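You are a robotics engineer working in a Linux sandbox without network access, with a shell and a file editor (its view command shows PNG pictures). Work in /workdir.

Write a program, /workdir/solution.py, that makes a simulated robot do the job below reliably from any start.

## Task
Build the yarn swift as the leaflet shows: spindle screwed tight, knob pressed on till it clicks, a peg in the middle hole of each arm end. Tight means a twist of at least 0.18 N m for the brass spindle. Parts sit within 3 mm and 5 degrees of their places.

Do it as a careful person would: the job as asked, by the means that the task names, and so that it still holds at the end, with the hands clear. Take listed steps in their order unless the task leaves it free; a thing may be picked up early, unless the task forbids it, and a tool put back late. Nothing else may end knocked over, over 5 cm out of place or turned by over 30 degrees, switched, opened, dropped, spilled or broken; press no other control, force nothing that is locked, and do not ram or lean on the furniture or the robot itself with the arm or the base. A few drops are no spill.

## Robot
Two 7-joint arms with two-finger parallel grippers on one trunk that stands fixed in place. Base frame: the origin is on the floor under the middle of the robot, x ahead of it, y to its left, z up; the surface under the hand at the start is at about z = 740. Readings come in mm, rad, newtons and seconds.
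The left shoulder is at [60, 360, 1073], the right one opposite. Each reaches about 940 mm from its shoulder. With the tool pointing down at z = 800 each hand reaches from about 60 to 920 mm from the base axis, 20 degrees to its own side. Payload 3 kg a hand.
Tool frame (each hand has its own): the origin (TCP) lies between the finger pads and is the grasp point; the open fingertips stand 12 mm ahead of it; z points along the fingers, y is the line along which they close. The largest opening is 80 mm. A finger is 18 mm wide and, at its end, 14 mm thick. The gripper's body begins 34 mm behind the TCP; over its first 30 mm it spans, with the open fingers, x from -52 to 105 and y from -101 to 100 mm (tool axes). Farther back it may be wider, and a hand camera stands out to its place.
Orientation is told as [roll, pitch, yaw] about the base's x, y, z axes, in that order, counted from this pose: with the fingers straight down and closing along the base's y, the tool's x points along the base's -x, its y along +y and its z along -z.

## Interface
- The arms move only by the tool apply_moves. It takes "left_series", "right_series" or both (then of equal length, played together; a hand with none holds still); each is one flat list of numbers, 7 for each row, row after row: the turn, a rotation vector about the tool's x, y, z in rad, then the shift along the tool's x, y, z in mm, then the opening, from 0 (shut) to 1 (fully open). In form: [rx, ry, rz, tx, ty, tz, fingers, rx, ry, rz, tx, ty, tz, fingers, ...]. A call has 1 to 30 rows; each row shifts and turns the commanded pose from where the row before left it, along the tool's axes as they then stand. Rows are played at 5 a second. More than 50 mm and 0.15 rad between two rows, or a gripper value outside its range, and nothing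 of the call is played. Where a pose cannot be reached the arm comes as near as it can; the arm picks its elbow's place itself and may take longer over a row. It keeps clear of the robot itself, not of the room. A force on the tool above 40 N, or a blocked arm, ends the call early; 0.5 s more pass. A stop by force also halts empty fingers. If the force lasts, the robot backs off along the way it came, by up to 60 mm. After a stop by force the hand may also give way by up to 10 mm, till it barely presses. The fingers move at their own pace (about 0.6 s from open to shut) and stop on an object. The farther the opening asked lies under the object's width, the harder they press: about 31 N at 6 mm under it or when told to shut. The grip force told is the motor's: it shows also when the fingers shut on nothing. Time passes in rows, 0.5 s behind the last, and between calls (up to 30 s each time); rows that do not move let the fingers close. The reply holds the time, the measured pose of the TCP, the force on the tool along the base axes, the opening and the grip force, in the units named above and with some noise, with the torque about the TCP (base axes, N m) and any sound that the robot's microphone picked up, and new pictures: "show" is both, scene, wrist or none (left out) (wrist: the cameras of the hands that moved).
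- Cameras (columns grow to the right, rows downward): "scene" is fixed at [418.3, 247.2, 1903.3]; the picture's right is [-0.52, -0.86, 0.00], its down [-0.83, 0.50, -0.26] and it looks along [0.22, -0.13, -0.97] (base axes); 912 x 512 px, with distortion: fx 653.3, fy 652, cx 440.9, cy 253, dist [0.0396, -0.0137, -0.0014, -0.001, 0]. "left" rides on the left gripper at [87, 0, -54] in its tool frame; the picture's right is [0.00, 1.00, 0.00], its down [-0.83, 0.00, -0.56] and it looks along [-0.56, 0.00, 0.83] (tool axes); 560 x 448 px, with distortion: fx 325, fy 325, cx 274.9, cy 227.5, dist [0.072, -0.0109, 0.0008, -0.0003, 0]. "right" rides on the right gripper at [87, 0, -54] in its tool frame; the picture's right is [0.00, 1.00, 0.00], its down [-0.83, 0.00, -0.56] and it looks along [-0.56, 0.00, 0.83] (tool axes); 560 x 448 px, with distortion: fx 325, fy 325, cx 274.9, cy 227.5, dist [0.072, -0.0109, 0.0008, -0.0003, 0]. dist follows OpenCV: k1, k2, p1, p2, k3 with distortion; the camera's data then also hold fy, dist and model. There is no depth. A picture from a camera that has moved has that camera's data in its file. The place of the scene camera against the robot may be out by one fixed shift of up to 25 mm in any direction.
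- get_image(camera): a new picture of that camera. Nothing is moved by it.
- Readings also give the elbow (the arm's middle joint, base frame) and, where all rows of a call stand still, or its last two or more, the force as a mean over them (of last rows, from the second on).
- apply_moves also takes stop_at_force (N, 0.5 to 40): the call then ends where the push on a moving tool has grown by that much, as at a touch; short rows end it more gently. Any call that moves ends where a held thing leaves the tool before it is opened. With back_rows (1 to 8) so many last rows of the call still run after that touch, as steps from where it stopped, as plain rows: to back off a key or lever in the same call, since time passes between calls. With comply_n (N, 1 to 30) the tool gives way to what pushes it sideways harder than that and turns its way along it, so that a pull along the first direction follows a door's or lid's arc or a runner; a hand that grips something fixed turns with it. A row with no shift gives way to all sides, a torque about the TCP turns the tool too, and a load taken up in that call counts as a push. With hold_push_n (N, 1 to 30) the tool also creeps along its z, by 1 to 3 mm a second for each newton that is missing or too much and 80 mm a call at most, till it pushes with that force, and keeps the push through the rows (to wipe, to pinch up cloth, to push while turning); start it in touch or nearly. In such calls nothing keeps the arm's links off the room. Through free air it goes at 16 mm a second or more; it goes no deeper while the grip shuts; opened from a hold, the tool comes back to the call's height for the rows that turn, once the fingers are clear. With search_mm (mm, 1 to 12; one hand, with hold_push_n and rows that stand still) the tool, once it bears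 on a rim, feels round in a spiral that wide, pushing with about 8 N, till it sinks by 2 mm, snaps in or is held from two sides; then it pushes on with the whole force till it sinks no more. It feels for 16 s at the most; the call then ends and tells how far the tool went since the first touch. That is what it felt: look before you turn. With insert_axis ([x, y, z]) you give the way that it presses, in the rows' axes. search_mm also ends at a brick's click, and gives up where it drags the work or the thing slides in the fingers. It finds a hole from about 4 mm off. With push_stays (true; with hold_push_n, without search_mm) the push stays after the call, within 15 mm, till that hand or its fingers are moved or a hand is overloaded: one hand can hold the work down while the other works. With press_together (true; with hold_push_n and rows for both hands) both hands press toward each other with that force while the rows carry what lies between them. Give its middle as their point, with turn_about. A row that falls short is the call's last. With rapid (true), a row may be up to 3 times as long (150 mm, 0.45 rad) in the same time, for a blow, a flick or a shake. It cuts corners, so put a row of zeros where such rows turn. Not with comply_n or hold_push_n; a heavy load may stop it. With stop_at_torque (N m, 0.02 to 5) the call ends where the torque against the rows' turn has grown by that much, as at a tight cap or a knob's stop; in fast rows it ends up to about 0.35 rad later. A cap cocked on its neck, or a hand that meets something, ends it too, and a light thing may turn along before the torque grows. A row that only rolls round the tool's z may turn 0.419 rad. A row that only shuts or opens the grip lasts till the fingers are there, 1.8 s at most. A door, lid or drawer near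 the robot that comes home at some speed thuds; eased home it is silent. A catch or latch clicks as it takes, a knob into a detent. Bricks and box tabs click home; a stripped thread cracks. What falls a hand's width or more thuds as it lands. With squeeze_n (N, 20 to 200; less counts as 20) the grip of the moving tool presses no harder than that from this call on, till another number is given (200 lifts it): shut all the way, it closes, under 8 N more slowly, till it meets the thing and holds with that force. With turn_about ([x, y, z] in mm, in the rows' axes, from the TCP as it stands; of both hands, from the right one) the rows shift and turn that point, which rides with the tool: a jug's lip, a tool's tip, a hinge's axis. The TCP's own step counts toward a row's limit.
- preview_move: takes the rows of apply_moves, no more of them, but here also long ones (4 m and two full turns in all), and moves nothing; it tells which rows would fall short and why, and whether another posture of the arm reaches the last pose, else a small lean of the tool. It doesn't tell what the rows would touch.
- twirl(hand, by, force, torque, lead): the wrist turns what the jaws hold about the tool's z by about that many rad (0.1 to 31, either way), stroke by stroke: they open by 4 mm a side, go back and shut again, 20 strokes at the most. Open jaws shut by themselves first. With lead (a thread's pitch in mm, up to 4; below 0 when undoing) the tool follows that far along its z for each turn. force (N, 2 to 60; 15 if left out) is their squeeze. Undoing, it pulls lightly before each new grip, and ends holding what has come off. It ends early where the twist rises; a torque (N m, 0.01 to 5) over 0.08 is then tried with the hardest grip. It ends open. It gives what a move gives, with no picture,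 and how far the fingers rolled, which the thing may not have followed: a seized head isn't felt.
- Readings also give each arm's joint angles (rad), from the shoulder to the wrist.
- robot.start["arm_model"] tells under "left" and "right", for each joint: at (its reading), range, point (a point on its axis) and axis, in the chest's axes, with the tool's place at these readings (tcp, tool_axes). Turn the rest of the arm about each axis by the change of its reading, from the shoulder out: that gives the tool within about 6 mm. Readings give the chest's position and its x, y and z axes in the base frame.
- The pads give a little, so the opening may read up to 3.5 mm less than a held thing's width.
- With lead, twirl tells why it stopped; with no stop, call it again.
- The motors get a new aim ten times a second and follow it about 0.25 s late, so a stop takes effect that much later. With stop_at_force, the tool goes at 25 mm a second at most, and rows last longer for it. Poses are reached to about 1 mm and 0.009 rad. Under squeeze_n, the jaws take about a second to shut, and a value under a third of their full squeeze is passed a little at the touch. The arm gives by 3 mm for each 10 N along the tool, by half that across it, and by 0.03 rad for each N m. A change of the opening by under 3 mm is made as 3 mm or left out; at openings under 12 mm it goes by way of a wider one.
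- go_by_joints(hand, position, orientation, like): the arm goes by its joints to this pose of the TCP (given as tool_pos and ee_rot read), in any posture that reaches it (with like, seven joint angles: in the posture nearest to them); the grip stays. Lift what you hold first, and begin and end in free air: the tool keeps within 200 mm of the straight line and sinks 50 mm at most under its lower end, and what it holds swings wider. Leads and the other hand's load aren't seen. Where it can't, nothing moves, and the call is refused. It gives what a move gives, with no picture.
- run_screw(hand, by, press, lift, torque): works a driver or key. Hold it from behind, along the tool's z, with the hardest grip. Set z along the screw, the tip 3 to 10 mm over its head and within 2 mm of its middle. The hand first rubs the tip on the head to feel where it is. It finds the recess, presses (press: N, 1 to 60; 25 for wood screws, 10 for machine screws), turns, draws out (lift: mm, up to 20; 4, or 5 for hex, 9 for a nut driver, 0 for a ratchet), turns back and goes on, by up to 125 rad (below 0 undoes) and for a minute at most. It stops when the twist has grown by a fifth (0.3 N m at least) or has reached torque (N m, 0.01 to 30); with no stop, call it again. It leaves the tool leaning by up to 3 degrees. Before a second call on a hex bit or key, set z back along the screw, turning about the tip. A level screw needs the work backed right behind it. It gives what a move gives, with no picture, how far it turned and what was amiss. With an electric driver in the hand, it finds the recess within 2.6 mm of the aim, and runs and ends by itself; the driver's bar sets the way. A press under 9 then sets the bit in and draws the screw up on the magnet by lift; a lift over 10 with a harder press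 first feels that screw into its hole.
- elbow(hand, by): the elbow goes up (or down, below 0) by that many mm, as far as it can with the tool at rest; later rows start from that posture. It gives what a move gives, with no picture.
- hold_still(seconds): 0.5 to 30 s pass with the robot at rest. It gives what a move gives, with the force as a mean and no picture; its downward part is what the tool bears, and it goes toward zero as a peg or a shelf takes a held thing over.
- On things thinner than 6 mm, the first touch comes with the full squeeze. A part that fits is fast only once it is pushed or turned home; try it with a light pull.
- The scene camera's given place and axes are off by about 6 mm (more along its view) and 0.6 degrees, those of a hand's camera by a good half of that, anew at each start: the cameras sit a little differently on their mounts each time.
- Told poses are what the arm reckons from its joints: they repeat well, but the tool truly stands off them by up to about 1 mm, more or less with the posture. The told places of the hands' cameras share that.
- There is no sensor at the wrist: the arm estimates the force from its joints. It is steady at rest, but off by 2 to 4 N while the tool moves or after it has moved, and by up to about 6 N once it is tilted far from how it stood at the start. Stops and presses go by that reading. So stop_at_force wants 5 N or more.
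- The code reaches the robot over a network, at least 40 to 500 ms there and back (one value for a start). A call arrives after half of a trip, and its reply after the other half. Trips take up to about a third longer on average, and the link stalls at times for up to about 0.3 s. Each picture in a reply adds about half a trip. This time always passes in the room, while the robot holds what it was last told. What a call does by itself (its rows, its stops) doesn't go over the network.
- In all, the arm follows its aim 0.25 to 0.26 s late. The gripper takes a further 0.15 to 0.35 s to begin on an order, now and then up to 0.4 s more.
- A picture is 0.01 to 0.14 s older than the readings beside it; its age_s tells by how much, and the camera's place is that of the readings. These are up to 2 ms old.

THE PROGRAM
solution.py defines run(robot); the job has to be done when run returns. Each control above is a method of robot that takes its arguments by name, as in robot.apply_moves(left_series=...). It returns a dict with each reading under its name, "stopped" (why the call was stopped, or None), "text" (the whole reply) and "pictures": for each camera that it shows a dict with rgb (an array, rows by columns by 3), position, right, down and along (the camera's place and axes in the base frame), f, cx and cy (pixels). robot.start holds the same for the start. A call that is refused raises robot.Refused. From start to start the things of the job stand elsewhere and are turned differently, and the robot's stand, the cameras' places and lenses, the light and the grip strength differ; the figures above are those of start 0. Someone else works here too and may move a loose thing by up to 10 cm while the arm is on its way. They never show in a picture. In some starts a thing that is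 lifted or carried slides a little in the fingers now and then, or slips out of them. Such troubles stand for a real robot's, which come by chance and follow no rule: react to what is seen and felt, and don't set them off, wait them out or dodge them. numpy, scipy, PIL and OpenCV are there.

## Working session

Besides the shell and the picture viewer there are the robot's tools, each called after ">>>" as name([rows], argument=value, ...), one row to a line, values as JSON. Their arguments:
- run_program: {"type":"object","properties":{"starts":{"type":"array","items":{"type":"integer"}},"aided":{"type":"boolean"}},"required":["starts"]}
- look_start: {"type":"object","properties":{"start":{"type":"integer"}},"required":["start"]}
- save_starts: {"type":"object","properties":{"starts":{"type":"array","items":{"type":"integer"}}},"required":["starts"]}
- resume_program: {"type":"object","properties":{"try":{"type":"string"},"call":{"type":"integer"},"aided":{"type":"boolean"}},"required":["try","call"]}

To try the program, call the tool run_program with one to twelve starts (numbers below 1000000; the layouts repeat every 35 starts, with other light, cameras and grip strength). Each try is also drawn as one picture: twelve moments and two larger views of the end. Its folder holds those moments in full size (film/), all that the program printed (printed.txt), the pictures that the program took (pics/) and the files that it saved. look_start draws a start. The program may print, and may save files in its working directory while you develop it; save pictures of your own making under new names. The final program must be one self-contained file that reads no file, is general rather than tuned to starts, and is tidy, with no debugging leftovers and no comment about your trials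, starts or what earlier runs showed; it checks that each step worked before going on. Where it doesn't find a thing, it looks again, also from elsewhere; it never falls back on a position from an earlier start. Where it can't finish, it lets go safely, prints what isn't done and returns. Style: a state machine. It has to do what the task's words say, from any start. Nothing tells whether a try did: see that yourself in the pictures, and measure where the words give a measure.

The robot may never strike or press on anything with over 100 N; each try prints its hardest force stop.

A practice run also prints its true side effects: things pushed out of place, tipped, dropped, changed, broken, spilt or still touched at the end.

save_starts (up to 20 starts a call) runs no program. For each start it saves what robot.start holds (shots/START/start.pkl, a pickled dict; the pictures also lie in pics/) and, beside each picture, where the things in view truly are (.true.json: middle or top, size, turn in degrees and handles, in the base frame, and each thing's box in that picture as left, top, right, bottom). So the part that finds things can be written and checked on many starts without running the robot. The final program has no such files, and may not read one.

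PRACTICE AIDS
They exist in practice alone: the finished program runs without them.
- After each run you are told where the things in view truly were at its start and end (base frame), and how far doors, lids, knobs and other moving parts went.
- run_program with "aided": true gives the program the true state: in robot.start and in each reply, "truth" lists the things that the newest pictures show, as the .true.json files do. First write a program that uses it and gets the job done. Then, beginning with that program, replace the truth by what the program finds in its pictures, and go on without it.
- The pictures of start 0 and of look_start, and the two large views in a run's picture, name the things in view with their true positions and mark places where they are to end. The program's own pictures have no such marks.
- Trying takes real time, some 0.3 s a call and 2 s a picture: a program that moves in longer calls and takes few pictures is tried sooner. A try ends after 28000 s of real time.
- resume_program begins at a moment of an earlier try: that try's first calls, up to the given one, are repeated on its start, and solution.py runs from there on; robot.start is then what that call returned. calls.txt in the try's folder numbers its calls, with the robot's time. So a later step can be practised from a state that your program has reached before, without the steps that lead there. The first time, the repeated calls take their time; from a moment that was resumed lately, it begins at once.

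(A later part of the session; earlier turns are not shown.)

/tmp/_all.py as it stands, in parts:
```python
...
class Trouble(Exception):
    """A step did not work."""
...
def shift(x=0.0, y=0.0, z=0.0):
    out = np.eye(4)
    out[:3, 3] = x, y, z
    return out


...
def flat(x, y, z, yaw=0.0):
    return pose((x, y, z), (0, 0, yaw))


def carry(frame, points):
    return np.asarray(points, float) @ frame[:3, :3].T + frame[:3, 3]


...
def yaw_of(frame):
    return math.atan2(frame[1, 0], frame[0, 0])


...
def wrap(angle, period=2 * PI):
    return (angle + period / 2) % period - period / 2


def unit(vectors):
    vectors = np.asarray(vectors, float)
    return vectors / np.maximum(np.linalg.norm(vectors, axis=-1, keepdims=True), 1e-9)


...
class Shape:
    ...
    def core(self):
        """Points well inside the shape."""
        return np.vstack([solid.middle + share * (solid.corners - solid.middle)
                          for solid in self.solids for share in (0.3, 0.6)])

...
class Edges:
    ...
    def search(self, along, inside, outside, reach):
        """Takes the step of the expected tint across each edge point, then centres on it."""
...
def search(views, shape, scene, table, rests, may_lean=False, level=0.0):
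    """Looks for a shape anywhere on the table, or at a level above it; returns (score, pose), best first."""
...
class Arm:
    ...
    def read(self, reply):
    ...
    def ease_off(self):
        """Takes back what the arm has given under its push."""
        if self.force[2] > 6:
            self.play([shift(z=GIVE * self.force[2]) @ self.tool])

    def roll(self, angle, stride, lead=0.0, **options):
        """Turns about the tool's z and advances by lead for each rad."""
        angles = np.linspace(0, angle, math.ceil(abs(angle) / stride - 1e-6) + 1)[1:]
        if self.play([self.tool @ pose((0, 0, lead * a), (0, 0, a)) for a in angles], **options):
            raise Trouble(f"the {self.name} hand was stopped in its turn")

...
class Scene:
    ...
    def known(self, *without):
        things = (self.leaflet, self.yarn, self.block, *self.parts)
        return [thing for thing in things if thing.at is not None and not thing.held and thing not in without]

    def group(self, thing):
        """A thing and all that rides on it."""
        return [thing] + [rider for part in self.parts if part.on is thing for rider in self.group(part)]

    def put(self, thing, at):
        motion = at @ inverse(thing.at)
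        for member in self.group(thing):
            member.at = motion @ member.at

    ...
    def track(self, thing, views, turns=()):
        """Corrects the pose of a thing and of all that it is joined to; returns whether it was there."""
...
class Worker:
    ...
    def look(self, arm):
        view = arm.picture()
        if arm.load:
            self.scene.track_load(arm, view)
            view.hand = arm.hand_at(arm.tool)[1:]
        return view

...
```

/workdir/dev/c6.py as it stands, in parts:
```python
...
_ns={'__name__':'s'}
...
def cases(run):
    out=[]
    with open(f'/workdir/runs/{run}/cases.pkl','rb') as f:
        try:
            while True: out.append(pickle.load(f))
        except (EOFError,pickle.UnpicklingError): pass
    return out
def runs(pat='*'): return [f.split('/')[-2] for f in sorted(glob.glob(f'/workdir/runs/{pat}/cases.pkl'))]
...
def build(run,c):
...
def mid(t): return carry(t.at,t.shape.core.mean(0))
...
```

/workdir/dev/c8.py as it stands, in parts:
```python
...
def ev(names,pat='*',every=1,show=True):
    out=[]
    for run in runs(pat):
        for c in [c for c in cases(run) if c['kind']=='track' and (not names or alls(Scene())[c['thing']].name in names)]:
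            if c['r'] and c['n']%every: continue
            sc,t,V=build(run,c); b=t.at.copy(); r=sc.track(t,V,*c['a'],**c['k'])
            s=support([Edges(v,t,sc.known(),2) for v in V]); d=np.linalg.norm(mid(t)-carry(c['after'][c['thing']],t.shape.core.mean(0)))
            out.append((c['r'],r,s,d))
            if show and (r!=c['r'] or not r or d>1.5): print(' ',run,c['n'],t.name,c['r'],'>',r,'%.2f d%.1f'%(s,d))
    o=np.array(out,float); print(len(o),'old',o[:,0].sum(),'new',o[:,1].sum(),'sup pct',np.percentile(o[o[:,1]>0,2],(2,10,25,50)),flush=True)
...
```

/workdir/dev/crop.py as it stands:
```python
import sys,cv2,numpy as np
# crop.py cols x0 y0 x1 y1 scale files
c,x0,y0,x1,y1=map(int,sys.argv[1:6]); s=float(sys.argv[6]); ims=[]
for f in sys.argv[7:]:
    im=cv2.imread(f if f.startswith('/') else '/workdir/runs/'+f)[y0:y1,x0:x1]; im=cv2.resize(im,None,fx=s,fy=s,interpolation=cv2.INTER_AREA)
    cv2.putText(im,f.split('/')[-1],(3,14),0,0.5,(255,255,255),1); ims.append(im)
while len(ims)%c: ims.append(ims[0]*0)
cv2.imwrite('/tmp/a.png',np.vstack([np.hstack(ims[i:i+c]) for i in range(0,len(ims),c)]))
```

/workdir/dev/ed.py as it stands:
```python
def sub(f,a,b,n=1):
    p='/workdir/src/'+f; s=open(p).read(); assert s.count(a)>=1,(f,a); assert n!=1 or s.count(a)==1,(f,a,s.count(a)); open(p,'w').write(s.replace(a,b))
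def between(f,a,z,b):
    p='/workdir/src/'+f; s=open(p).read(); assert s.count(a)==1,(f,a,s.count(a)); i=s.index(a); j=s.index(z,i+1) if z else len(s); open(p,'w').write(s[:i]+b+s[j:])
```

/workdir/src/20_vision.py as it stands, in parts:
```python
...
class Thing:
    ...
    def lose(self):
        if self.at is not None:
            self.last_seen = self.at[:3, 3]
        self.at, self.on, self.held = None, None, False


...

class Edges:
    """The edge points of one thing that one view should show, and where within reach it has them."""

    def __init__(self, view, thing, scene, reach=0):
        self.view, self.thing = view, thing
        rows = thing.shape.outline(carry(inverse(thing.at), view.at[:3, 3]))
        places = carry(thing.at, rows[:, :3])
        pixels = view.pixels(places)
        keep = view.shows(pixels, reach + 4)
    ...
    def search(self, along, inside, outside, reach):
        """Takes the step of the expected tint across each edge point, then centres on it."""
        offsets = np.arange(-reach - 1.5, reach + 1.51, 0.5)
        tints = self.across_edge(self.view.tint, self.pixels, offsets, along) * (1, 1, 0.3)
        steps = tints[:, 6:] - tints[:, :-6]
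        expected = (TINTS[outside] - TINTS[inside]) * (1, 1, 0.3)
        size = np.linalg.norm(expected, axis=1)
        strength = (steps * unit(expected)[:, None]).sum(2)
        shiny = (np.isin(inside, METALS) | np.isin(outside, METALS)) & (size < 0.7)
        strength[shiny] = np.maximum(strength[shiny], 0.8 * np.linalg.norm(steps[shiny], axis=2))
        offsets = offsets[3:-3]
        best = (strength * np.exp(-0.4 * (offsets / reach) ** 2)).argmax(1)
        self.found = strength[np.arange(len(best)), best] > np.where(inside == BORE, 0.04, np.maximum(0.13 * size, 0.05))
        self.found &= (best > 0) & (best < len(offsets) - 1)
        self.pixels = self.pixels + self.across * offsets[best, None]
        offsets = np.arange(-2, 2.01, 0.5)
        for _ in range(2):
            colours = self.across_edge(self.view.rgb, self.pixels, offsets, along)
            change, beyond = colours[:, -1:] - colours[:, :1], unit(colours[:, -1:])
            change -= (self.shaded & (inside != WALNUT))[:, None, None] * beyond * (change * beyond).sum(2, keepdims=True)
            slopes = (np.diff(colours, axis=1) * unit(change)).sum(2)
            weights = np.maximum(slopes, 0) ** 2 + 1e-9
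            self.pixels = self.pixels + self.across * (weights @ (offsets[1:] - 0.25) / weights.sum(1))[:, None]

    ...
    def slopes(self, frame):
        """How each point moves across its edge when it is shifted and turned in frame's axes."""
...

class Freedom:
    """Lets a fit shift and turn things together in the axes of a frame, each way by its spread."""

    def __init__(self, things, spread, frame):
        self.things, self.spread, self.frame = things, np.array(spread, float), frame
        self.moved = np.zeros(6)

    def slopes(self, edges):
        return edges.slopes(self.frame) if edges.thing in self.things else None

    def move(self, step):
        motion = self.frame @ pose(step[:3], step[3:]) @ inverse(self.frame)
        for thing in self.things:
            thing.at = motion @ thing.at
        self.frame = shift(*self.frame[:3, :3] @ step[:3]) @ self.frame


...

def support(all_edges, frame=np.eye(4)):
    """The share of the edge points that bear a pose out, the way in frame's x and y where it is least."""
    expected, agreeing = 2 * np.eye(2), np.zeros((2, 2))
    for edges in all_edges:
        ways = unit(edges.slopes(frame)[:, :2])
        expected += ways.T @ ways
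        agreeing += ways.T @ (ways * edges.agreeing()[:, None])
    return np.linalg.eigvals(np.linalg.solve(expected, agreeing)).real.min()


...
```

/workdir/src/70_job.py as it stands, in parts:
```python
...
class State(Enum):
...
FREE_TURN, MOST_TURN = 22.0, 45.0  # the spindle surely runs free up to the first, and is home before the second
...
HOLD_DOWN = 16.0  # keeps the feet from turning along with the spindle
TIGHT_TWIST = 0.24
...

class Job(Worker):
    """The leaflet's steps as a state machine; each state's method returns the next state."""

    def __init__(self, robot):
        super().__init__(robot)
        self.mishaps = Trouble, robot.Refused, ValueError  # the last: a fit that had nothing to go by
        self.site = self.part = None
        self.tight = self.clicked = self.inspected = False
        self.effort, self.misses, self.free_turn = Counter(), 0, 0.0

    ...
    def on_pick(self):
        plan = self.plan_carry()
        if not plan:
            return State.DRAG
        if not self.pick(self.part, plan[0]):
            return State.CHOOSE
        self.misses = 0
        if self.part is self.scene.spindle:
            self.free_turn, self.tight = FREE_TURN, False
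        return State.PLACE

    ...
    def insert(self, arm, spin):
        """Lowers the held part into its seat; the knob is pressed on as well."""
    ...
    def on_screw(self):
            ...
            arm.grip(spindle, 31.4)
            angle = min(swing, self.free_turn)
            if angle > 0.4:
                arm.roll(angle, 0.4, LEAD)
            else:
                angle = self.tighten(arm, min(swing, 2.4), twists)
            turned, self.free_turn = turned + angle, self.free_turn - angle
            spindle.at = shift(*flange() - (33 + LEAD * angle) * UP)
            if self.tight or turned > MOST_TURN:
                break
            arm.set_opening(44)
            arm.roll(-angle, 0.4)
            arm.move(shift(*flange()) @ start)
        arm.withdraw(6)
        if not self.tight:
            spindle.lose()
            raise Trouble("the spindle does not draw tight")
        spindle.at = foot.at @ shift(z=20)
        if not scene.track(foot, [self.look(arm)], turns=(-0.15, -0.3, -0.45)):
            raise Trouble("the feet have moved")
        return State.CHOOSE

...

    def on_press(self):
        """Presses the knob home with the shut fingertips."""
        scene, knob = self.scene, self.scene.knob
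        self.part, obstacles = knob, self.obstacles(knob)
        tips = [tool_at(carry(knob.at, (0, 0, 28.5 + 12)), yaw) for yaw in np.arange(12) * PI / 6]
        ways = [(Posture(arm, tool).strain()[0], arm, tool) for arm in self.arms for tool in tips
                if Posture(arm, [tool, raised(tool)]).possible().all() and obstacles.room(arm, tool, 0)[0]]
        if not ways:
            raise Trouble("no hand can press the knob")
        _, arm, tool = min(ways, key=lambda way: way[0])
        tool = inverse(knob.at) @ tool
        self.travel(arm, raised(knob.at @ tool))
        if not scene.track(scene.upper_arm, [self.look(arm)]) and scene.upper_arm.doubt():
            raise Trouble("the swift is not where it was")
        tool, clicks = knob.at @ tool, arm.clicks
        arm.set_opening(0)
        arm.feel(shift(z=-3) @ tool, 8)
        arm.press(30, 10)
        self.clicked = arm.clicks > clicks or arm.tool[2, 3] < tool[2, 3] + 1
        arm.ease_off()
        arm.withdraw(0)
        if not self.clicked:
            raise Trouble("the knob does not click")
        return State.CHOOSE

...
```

View /tmp/a.png

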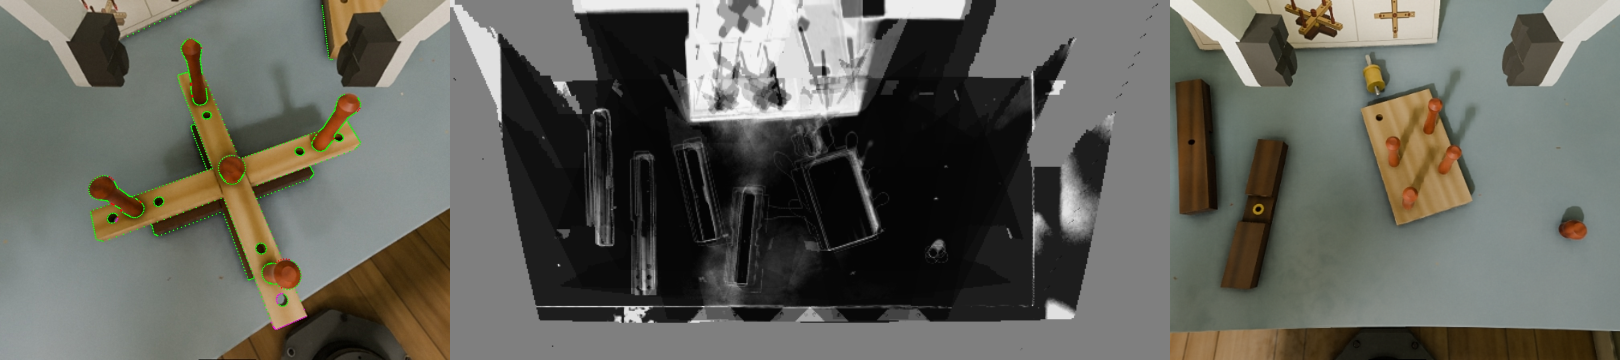

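```bash
cd /workdir/dev; c(){ echo "-- $1 $2"; ./ctx 040_start$1 "$2" 1 ${3:-3} ${4:-14} 130 | grep -v '^#\|^== on_re\|^== on_se\| load \|plan' | head -${5:-7}; }; c 183 'not seen where'; c 223 'not seen where'; c 222 'foot is not where'; c 206 'foot is not where'; c 223 'feet have'; c 199 'feet have'; c 183 'spindle is not where' 3 20 9; c 185 'arm is not where' 12 14 12;  c 235 'knob is not where'; c 209 'missed' 8 14 8
```

```text
-- 183 not seen where
 track upper foot True 0.94/80 sup 0.94 vague 0.11 d [ 0.11 -0.54 0. ] [ 0. 0. -0.13]
 track lower foot False 0.93/76 sup 0.34 vague 0.47 d [0. 0. 0.] [ 0. 0. -0.]
!! the upper foot is not seen where it was put
 track lower foot True 0.68/519 sup 0.66 vague 0.06 d [0.13 0.54 0. ] [0. 0. 0.03]
 track lower arm True 0.88/372 sup 0.85 vague 0.12 d [0.45 0.74 0. ] [0. 0. 0.22]
 find upper foot [ 590. 105. 740. -0. -0. -165.] lower foot 0.85/345
== on_choose upper foot
-- 223 not seen where
 track upper foot True 0.94/80 sup 0.94 vague 0.11 d [ 0.43 -0.58 0. ] [0. 0. 0.]
 track lower foot False 0.92/73 sup 0.34 vague 0.47 d [0. 0. 0.] [0. 0. 0.]
!! the upper foot is not seen where it was put
 track peg True 0.89/65 sup 0.9 vague 0.35 d [ 0.03 -1.22 -0.06] [ 0.05 0.01 -0.09]
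 track lower foot True 0.70/516 sup 0.69 vague 0.05 d [-0.24 0.04 0. ] [0. 0. 0.02]
 find upper foot [545. 148. 740. 0. 0. 135.] lower foot 0.96/346
== on_choose upper foot
-- 222 foot is not where
 track upper foot False 0.11/77 sup 0.02 vague 0.1 d [0. 0. 0.] [ 0. 0. -0.]
!! the upper foot is not where it was
 track block True 0.95/90 sup 0.96 vague 0.46 d [0.22 0.26 0. ] [ 0. 0. -0.11]
 track peg True 0.90/117 sup 0.88 vague 0.19 d [ 0.06 0.04 -0.01] [ 0.07 -0.07 -0.01]
 track peg True 0.90/108 sup 0.84 vague 0.4 d [ 0.04 -0.01 -0.03] [ 0.05 -0.02 0. ]
 track peg True 0.86/66 sup 0.8 vague 0.3 d [-0.01 0. 0.01] [0.01 0.01 0.01]
 track upper foot True 0.79/247 sup 0.67 vague 0.1 d [-0.79 0.28 0. ] [ 0. 0. -0.13]
-- 206 foot is not where
 track upper foot False 0.42/76 sup 0.31 vague 0.09 d [0. 0. 0.] [0. 0. 0.]
!! the upper foot is not where it was
 track upper foot True 0.91/323 sup 0.89 vague 0.08 d [-1.25 -0.09 0. ] [ 0. 0. -0.06]
== on_place spindle
-- 223 feet have
 track upper foot False 0.00/69 sup 0.0 vague 0.25 d [0. 0. 0.] [0. 0. 0.]
!! the feet have moved
 track peg True 0.86/103 sup 0.84 vague 0.31 d [ 0.39 -0.04 -0.11] [0.01 0.04 0.04]
 track upper foot False 0.01/314 sup 0.0 vague 0.11 d [0. 0. 0.] [0. 0. 0.]
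 track upper foot True 0.96/341 sup 0.95 vague 0.08 d [0.01 0.06 0. ] [0. 0. 0.01]
 track spindle True 0.84/304 sup 0.82 vague 0.07 d [0.01 0.02 0.13] [ 0. 0. -0.]
== on_choose spindle
-- 199 feet have
 track upper foot False 0.02/80 sup 0.0 vague 0.24 d [0. 0. 0.] [ 0. 0. -0.]
!! the feet have moved
 track block True 0.97/177 sup 0.97 vague 0.31 d [ 0.05 -0.37 0. ] [0. 0. 0.18]
 track peg True 0.77/110 sup 0.74 vague 0.27 d [ 0.13 -0.06 -0.01] [ 0.11 -0.2 0.05]
 track upper foot False 0.01/325 sup 0.0 vague 0.11 d [0. 0. 0.] [ 0. 0. -0.]
 track upper foot True 0.90/352 sup 0.79 vague 0.07 d [ 0.15 -0.07 0. ] [0. 0. 0.05]
 track spindle True 0.80/309 sup 0.77 vague 0.08 d [ 0.08 -0.01 0.18] [ 0. 0. -0.03]
-- 183 spindle is not where
 track spindle False 0.01/115 sup -0.0 vague 0.09 d [0. 0. 0.] [-0. 0. 0.]
!! the spindle is not where it was
 track block True 0.98/287 sup 0.98 vague 0.09 d [-0.75 -0.05 0. ] [ 0. 0. -0.]
 track peg True 0.82/179 sup 0.72 vague 0.09 d [ 0.02 0.06 -0.08] [0.02 0.02 0.05]
 track peg True 0.88/163 sup 0.85 vague 0.11 d [0.03 0.01 0.01] [ 0.02 -0.02 0.01]
 track knob True 0.86/115 sup 0.82 vague 0.17 d [-1.3 0.04 0. ] [0. 0. 0.01]
 pin 0.64
 pin 0.01
 find spindle [ 919. -399. 756. 127. 0. -127.] None 0.67/322
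-- 185 arm is not where
 track lower arm True 0.91/443 sup 0.9 vague 0.09 d [ 0.2 -0.34 0.79] [ 0. 0. -0.02]
 find upper arm None
 track block True 0.96/164 sup 0.96 vague 0.84 d [ 0.08 -2.58 0. ] [0. 0. 0.04]
 track lower arm True 0.87/591 sup 0.86 vague 0.07 d [0.15 0.03 0.05] [0. 0. 0.08]
 find upper arm [665. 311. 756. -43. -99. 99.] None 0.88/610
== on_choose upper arm
== on_pick upper arm
 track upper arm False 0.75/105 sup 0.01 vague 0.59 d [0. 0. 0.] [-0. 0. -0.]
!! the upper arm is not where it was
 track lower arm True 0.90/404 sup 0.88 vague 0.1 d [0.3 0.49 0.46] [0. 0. 0.07]
 find upper arm [665. 311. 756. -44. -99. 99.] None 0.84/424
== on_choose upper arm
-- 235 knob is not where
 track knob False 0.00/60 sup 0.0 vague 0.14 d [0. 0. 0.] [ 0. 0. -0.]
!! the knob is not where it was
 track block True 0.96/192 sup 0.95 vague 0.24 d [-0.56 -0.02 0. ] [ 0. 0. -0.05]
 track peg True 0.96/210 sup 0.95 vague 0.15 d [ 0.05 0.02 -0.1 ] [-0.09 -0.04 -0.01]
 find knob [ 827. -484. 740. 0. 0. 0.] None 0.83/180
== on_choose knob
== on_pick knob
-- 209 missed
== on_choose spindle
== on_pick lower arm
 track lower arm True 0.98/204 sup 0.97 vague 0.1 d [ 0.49 -0.55 0. ] [ 0. 0. -0.16]
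!! the fingers missed the lower arm
 track lower arm False 0.00/836 sup 0.0 vague 0.05 d [0. 0. 0.] [0. 0. 0.]
 track upper arm True 0.94/676 sup 0.85 vague 0.06 d [ 0.51 -0.81 0. ] [ 0. 0. -0.]
 find lower arm [601. 274. 740. 0. 0. 178.] None 0.93/645
== on_choose lower arm
```

```bash
cd /workdir/dev; n(){ grep -B4 "$2" ../runs/$1/log.txt | grep pic | head -1 | sed 's/#\([0-9]*\).*/\1/' | xargs printf "$1/o%03d.jpg"; }; F="$(n 040_start183 'track lower foot False') $(n 040_start222 'track upper foot False') $(n 040_start206 'track upper foot False') $(n 040_start223 'track upper foot False') $(n 040_start185 'track upper arm False') 039_start190/o079.jpg"; echo $F; python crop.py 3 0 0 1120 896 0.47 $F
```

```text
040_start183/o066.jpg 040_start222/o098.jpg 040_start206/o091.jpg 040_start223/o172.jpg 040_start185/o190.jpg 039_start190/o079.jpg
```

View /tmp/a.png

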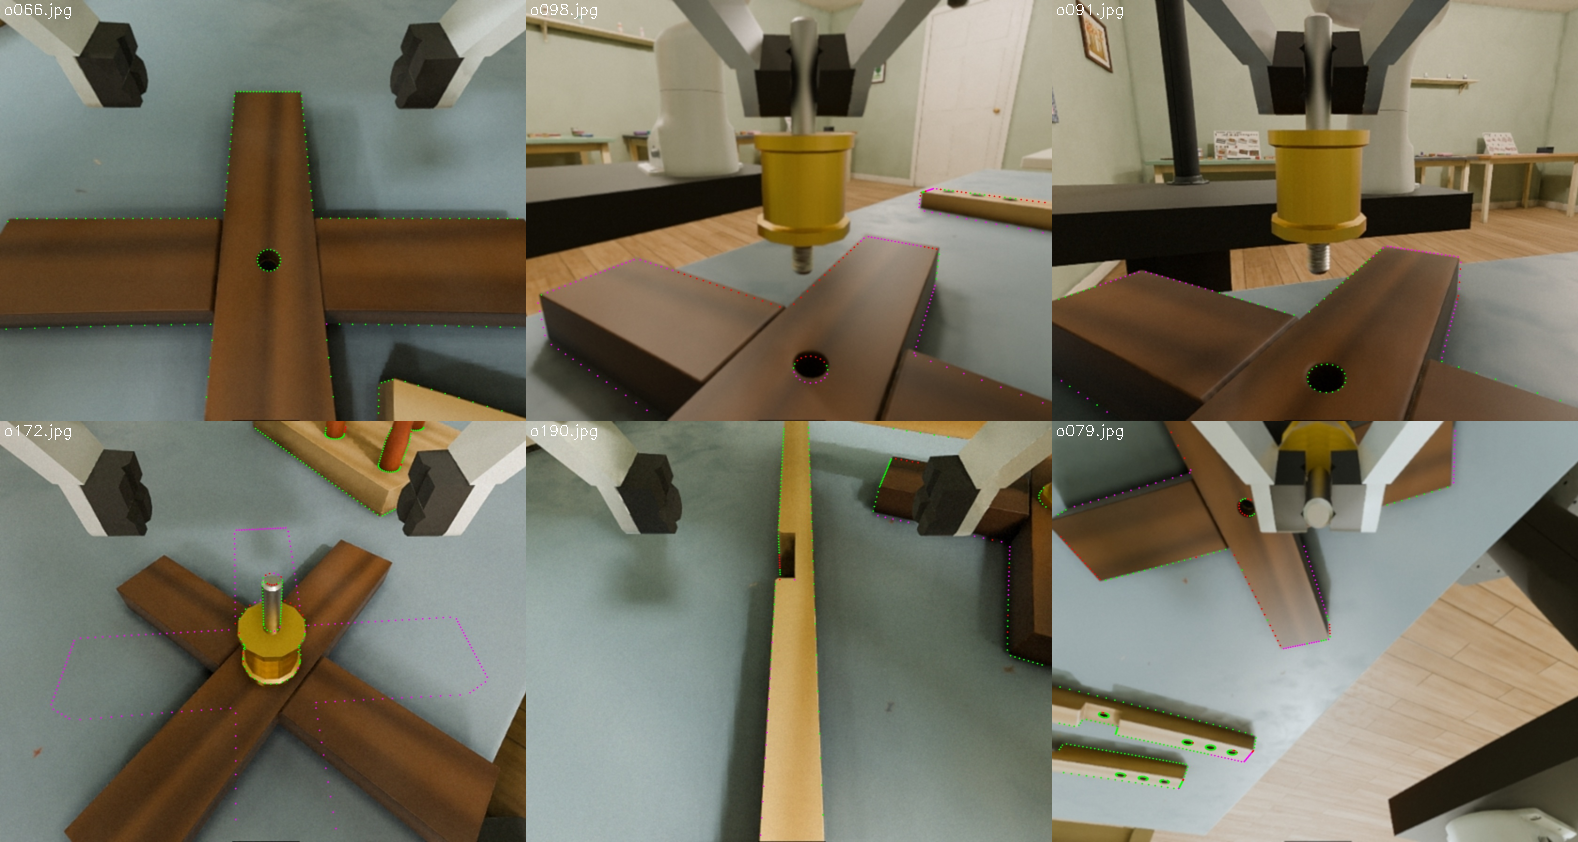

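```bash
cd /workdir/runs; for r in 040_* 039_*; do echo ${r#*start} $(grep TWIST $r/log.txt | sed 's/.*\[//; s/\].*//' | tr '\n' '|' | tr -s ' ' | rev | cut -c1-75 | rev) $(grep TWIST $r/log.txt | tail -1 | awk '{print "left",$2}'); done
```

```text
177 left -4.1
182 left -4.1
183 left -4.1
185 left -4.0
199 left -4.3
206 left -4.1
208 left -4.4
209 left -4.0
222 left -4.2
223 left -4.6
225 left -4.1
235 left -3.8
148 left -3.9
164 left -4.1
175 left -3.9
187 left -4.0
188 left -4.1
189 left -4.1
190
192 left -3.5
193 left -3.9
196 left -4.1
200 left -3.9
202 left -4.1bash: rev: command not found
bash: rev: command not found
bash: rev: command not found
bash: rev: command not found
bash: rev: command not found
bash: rev: command not found
bash: rev: command not found
bash: rev: command not found
bash: rev: command not found
bash: rev: command not found
bash: rev: command not found
bash: rev: command not found
bash: rev: command not found
bash: rev: command not found
bash: rev: command not found
bash: rev: command not found
bash: rev: command not found
bash: rev: command not found
bash: rev: command not found
bash: rev: command not found
bash: rev: command not found
bash: rev: command not found
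bash: rev: command not found
bash: rev: command not found
bash: rev: command not found
bash: rev: command not found
bash: rev: command not found
bash: rev: command not found
bash: rev: command not found
bash: rev: command not found
bash: rev: command not found
bash: rev: command not found
bash: rev: command not found
bash: rev: command not found
bash: rev: command not found
bash: rev: command not found
bash: rev: command not found
bash: rev: command not found
bash: rev: command not found
bash: rev: command not found
bash: rev: command not found
bash: rev: command not found
bash: rev: command not found
bash: rev: command not found
bash: rev: command not found
bash: rev: command not found
bash: rev: command not found
bash: rev: command not found
```

```bash
cd /workdir/runs; python - <<'EOF'
import glob,re
for r in sorted(glob.glob('040_*')+glob.glob('039_*')):
    T=[re.search(r'\[(.*)\]',l).group(1).split() for l in open(r+'/log.txt') if 'TWIST' in l]
    print(r[-3:],' | '.join(' '.join('%d'%(100*float(x)) for x in t) for t in T))
EOF
```

```text
148 -25 -1 -1 4 -1 -2 -4 -5 | 16 11 0 25 9 16 1 19 27 23 41
164 -1 -13 9 -4 10 6 12 -16 | 15 -12 -8 6 34 21 56
175 6 -2 8 -7 -8 -5 -7 -11 | 2 12 8 16 25 28 34
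187 -3 5 11 8 18 3 -11 -10 -5 | 6 -6 3 11 49 33 69
188 20 24 8 24 26 12 0 6 -2 13 | -13 1 27 21 -7 4 33 63 56
189 9 26 15 -12 16 0 5 25 17 | 19 -4 7 5 30 40 43 48
190 
192 -4 8 0 -10 -7 -10 -9 -10 | -19 19 11 11 41
193 -23 15 -15 -6 4 -9 -6 1 | -7 -16 0 25 30 20 38
196 13 1 -1 5 -4 4 2 14 | -3 13 11 3 39 37 56
200 0 -10 -2 -4 -2 -11 1 4 | 5 -10 -1 19 11 61 13
202 12 3 -1 -3 8 15 6 16 | 18 19 8 17 21 57 45
177 -7 -18 2 9 -3 -5 1 6 | -2 -2 -8 -4 18 32 52
182 -6 -1 -7 -11 0 -10 -18 -5 | 2 11 -8 15 9 21 23 18 43
183 -11 7 -2 6 0 -6 -10 -2 | -6 2 -10 8 24 37 32
185 9 3 -13 -6 -4 6 10 8 | -2 25 13 15 7 34 46 36
199 4 3 -3 3 -2 -3 -2 6 | -21 -10 -11 -4 3 32 60
206 -13 -6 3 -23 2 -15 -12 -12 | 5 -4 1 -16 37 38 31
208 -7 -11 -1 -23 -7 -22 -7 -22 | -17 -11 -5 -4 -8 40 35 25
209 -16 -6 -4 -11 -6 -10 -1 2 | -7 -2 -1 -8 44 45
222 -12 -17 -7 -5 -3 17 5 -18 3 | 5 13 5 -10 11 12 35 33 34
223 7 0 9 0 2 2 2 9 | 12 21 8 23 11 15 8 8 32 44 39 49
225 3 14 -3 6 14 17 19 6 | 8 12 11 25 24 44 23 25 59
235 -24 -10 -16 1 -8 -16 8 -19 | -9 -6 -6 26 37 32
```

```bash
cd /workdir/dev; cat > /tmp/e1.py <<'EOF'
import sys; sys.path.insert(0,'/workdir/dev')
from ed import *
sub('70_job.py','self.tight = self.clicked = self.inspected = False','self.twisted = self.tight = self.clicked = self.inspected = False')
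sub('70_job.py','self.free_turn, self.tight = FREE_TURN, False','self.free_turn, self.twisted, self.tight = FREE_TURN, False, False')
sub('70_job.py','if self.tight or turned > MOST_TURN:','if rise(twists, 4) > TIGHT_TWIST or turned > MOST_TURN:')
between('70_job.py','''        if not self.tight:
            spindle.lose()''','    def on_press','''        if turned > MOST_TURN or rise(twists, 4) <= TIGHT_TWIST:
            spindle.lose()
            raise Trouble("the spindle does not draw tight")
        spindle.at, yaw = foot.at @ shift(z=20), yaw_of(foot.at)
        seen = scene.track(foot, [self.look(arm)], turns=-0.15 * np.arange(1, 7))
        # Only a tight spindle drags the held-down feet round; without that sign the twist has to be felt twice.
        self.tight, self.twisted = self.twisted or not seen or wrap(yaw - yaw_of(foot.at)) > 0.07, True
        if not seen:
            raise Trouble("the feet have moved")
        return State.CHOOSE

    def tighten(self, arm, swing, twists):
        """Turns in small steps, holding the work down, until the twist stays high; returns the angle."""
        angle = 0.0
        while angle < swing - 0.29 and rise(twists, 4) <= TIGHT_TWIST and arm.width > 29:
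            step = 0.1 if max(rise(twists, 1), rise(twists[:-1], 1)) > 0.16 else 0.3
            arm.roll(step, 0.1, hold_push_n=HOLD_DOWN)
            angle += step
            twists.append(arm.moment[2])
        arm.ease_off()
        return angle

''')
sub('70_job.py','''        if turned > MOST_TURN or rise(twists, 4) <= TIGHT_TWIST:''','''        if rise(twists, 4) <= TIGHT_TWIST:''')
sub('70_job.py','''class Job(Worker):''','''def rise(twists, count):
    """By how much the last twists lie, on average, above that of the free-running spindle."""
    return sum(twists[-count:]) / count - np.clip(np.median([0, *twists[:-4]]), -0.05, 0.1)


class Job(Worker):''')
sub('20_vision.py','expected, agreeing = 2 * np.eye(2), np.zeros((2, 2))','expected, agreeing = 2 * np.eye(2), np.eye(2)')
sub('20_vision.py','def support(all_edges, frame=np.eye(4)):','def support(all_edges):')
sub('20_vision.py',"bear a pose out, the way in frame's x and y where it is least.","bear a pose out, taken the level way in which it is least.")
sub('20_vision.py','ways = unit(edges.slopes(frame)[:, :2])','ways = unit(edges.slopes(np.eye(4))[:, :2])')
EOF
python /tmp/e1.py; cat > c11.py <<'EOF'
# variants of the edge search on recorded track calls, with wrong poses as well
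from c6 import *
import c6,inspect
g,th=map(float,sys.argv[1:3])
src=open('/workdir/src/20_vision.py').read(); src=src[src.index('class Edges:'):src.index('class Freedom:')]
src=src.replace("strength[shiny] = np.maximum(strength[shiny], 0.8 * np.linalg.norm(steps[shiny], axis=2))","strength = np.maximum(strength, np.where(shiny,0.8,%f)[:,None] * np.linalg.norm(steps, axis=2))"%g).replace('0.13 * size','%f * size'%th)
exec(src,c6._ns); Edges=c6._ns['Edges']
out=[]; neg=[]; rng=np.random.default_rng(1)
for run in runs('0[34][90]*'):
    for i,c in enumerate(cases(run)):
        if c['kind']!='track' or len(c['views'])>1 or (c['r'] and i%6): continue
        sc,t,V=build(run,c); r=sc.track(t,V,*c['a'],**c['k'])
        s=support([Edges(v,t,sc.known(),2) for v in V]); d=np.linalg.norm(mid(t)-carry(c['after'][c['thing']],t.shape.core.mean(0)))
        if not c['r'] and (r or s>0.12) or (c['r'] and (not r or d>1)): print(run[-3:],c['n'],t.name,'FT'[int(c['r'])]+'FT'[int(r)],'%.2f d%.1f'%(s,d),end='; ')
        if c['r']:
            out.append((s,d))
            if i%12==0:
                root=t
                while root.on: root=root.on
                good=mid(t); a=rng.uniform(0,7); m=rng.uniform(12,50); sc.put(root,flat(*good+m*np.array([np.cos(a),np.sin(a),0]),rng.normal()*0.15)@shift(*-good)@root.at)
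                r=sc.track(t,V); d=np.linalg.norm(mid(t)-good); neg.append((r and d>4,r and d<=4,support([Edges(v,t,sc.known(),2) for v in V]) if d>4 else 0))
                if neg[-1][0]: print('WRONG',run[-3:],c['n'],t.name,'%.0f %.2f'%(d,neg[-1][2]),end='; ')
o=np.array(out); neg=np.array(neg,float); print('\n==',g,th,len(o),'sup',np.percentile(o[:,0],(2,10,25,50)),'d',np.percentile(o[:,1],(50,90,99)),'neg',len(neg),neg[:,:2].sum(0),np.percentile(neg[:,2],(50,90,97)))
EOF
export OMP_NUM_THREADS=1; python c11.py 0 0.13 > /tmp/v0.log & python c11.py 0.6 0.08 > /tmp/v1.log; wait; cat /tmp/v0.log /tmp/v1.log
```

```text
148 335 peg FT 0.81 d0.4; 148 342 peg FT 0.81 d0.2; 148 349 peg FT 0.81 d0.5; 187 251 peg FT 0.86 d0.8; 190 79 upper foot FT 0.45 d0.9; 190 104 upper foot FF 0.43 d0.0; 190 128 upper foot FF 0.36 d0.0; 192 259 peg FT 0.79 d9.6; 193 300 peg FT 0.77 d0.2; 196 68 lower foot FF 0.20 d0.0; 196 326 lower arm FT 0.45 d0.7; 183 66 lower foot FT 0.67 d0.0; 185 190 upper arm FF 0.34 d0.0; 185 197 upper arm FT 0.50 d0.4; 206 91 upper foot FF 0.34 d0.0; 206 128 upper foot FF 0.16 d0.0; WRONG 209 259 lower arm 41 0.50; 223 71 lower foot FT 0.67 d0.1; 
== 0.0 0.13 152 sup [0.6  0.72 0.82 0.92] d [0.   0.01 0.23] neg 74 [1. 1.] [0.03 0.07 0.21]
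148 290 knob TT 0.78 d1.0; 148 335 peg FT 0.86 d0.4; 148 342 peg FT 0.84 d0.2; 148 349 peg FT 0.84 d0.5; 187 251 peg FT 0.87 d0.8; 188 238 peg FF 0.22 d0.0; 190 79 upper foot FT 0.82 d0.9; 190 104 upper foot FT 0.84 d0.4; 190 128 upper foot FT 0.79 d0.3; 192 259 peg FF 0.26 d0.0; WRONG 193 153 lower arm 25 0.49; 193 300 peg FT 0.77 d0.2; 196 68 lower foot FF 0.20 d0.0; 196 326 lower arm FT 0.98 d0.7; 183 66 lower foot FT 0.67 d0.0; 183 163 lower arm FF 0.14 d0.0; 185 190 upper arm FT 0.67 d0.9; 185 197 upper arm FT 0.75 d0.5; 206 91 upper foot FT 0.72 d0.2; 206 128 upper foot FT 0.81 d1.2; WRONG 209 259 lower arm 47 0.49; 223 71 lower foot FT 0.67 d0.1; WRONG 235 127 spindle 12 0.36; 
== 0.6 0.08 152 sup [0.63 0.74 0.87 0.94] d [0.01 0.06 0.18] neg 74 [3. 0.] [0.07 0.19 0.37]
```

```bash
cd /workdir/dev; sed -i 's/^g,th=.*/g,th,rc=map(float,sys.argv[1:4])/; s/np.where(shiny,0.8,%f)\[:,None\] \* np.linalg.norm(steps, axis=2))"%g)/np.where(shiny,0.8,%f*(reach<=%f))[:,None] * np.linalg.norm(steps, axis=2))"%(g,rc))/; s/.%f \* size.%th)/"(%f if reach<=%f else 0.13) * size"%(th,rc))/' c11.py; sed -i "s/'%.0f %.2f'%(d,neg\[-1\]\[2\])/'%.0f %.2f %d'%(d,neg[-1][2],len(Edges(V[0],t,sc.known()).found))/" c11.py; grep -n "src=src.replace" c11.py | cut -c150-; export OMP_NUM_THREADS=1; python c11.py 0.6 0.08 2.5 > /tmp/v0.log & python c11.py 0.5 0.1 4 > /tmp/v1.log; wait; cat /tmp/v0.log /tmp/v1.log
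```

```text
re(shiny,0.8,%f*(reach<=%f))[:,None] * np.linalg.norm(steps, axis=2))"%(g,rc)).replace('0.13 * size',"(%f if reach<=%f else 0.13) * size"%(th,rc))
148 335 peg FT 0.86 d0.4; 148 342 peg FT 0.84 d0.2; 148 349 peg FT 0.84 d0.5; 187 251 peg FT 0.85 d0.8; 188 238 peg FF 0.22 d0.0; 190 79 upper foot FT 0.82 d0.9; 190 104 upper foot FT 0.84 d0.4; 190 128 upper foot FT 0.79 d0.3; 192 259 peg FT 0.86 d9.6; WRONG 193 153 lower arm 25 0.49 216; 193 300 peg FT 0.77 d0.2; 196 68 lower foot FF 0.20 d0.0; 196 326 lower arm FT 0.98 d0.7; 183 66 lower foot FT 0.67 d0.0; 183 163 lower arm FF 0.14 d0.0; 185 190 upper arm FT 0.67 d0.9; 185 197 upper arm FT 0.75 d0.5; 206 91 upper foot FT 0.72 d0.2; 206 128 upper foot FT 0.81 d1.2; WRONG 209 259 lower arm 47 0.39 16; 223 71 lower foot FT 0.67 d0.1; WRONG 235 127 spindle 13 0.34 87; 
== 0.6 0.08 152 sup [0.63 0.74 0.87 0.94] d [0.01 0.05 0.18] neg 74 [3. 1.] [0.07 0.18 0.37]
148 335 peg FT 0.86 d0.4; 148 342 peg FT 0.84 d0.2; 148 349 peg FT 0.84 d0.5; 187 251 peg FT 0.86 d0.8; 188 238 peg FF 0.16 d0.0; 190 79 upper foot FT 0.70 d0.9; 190 104 upper foot FT 0.72 d0.4; 190 128 upper foot FT 0.63 d0.3; 192 259 peg FT 0.85 d9.5; WRONG 193 153 lower arm 25 0.49 216; 193 300 peg FT 0.77 d0.2; 196 68 lower foot FF 0.20 d0.0; 196 326 lower arm FT 0.97 d0.7; 183 66 lower foot FT 0.67 d0.0; 185 190 upper arm FF 0.34 d0.0; 185 197 upper arm FT 0.75 d0.5; 206 91 upper foot FF 0.34 d0.0; 206 128 upper foot FF 0.23 d0.0; WRONG 209 259 lower arm 41 0.49 16; 223 71 lower foot FT 0.67 d0.1; WRONG 235 127 spindle 13 0.28 86; 
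== 0.5 0.1 152 sup [0.63 0.76 0.86 0.93] d [0.   0.04 0.19] neg 74 [3. 1.] [0.06 0.15 0.29]
```

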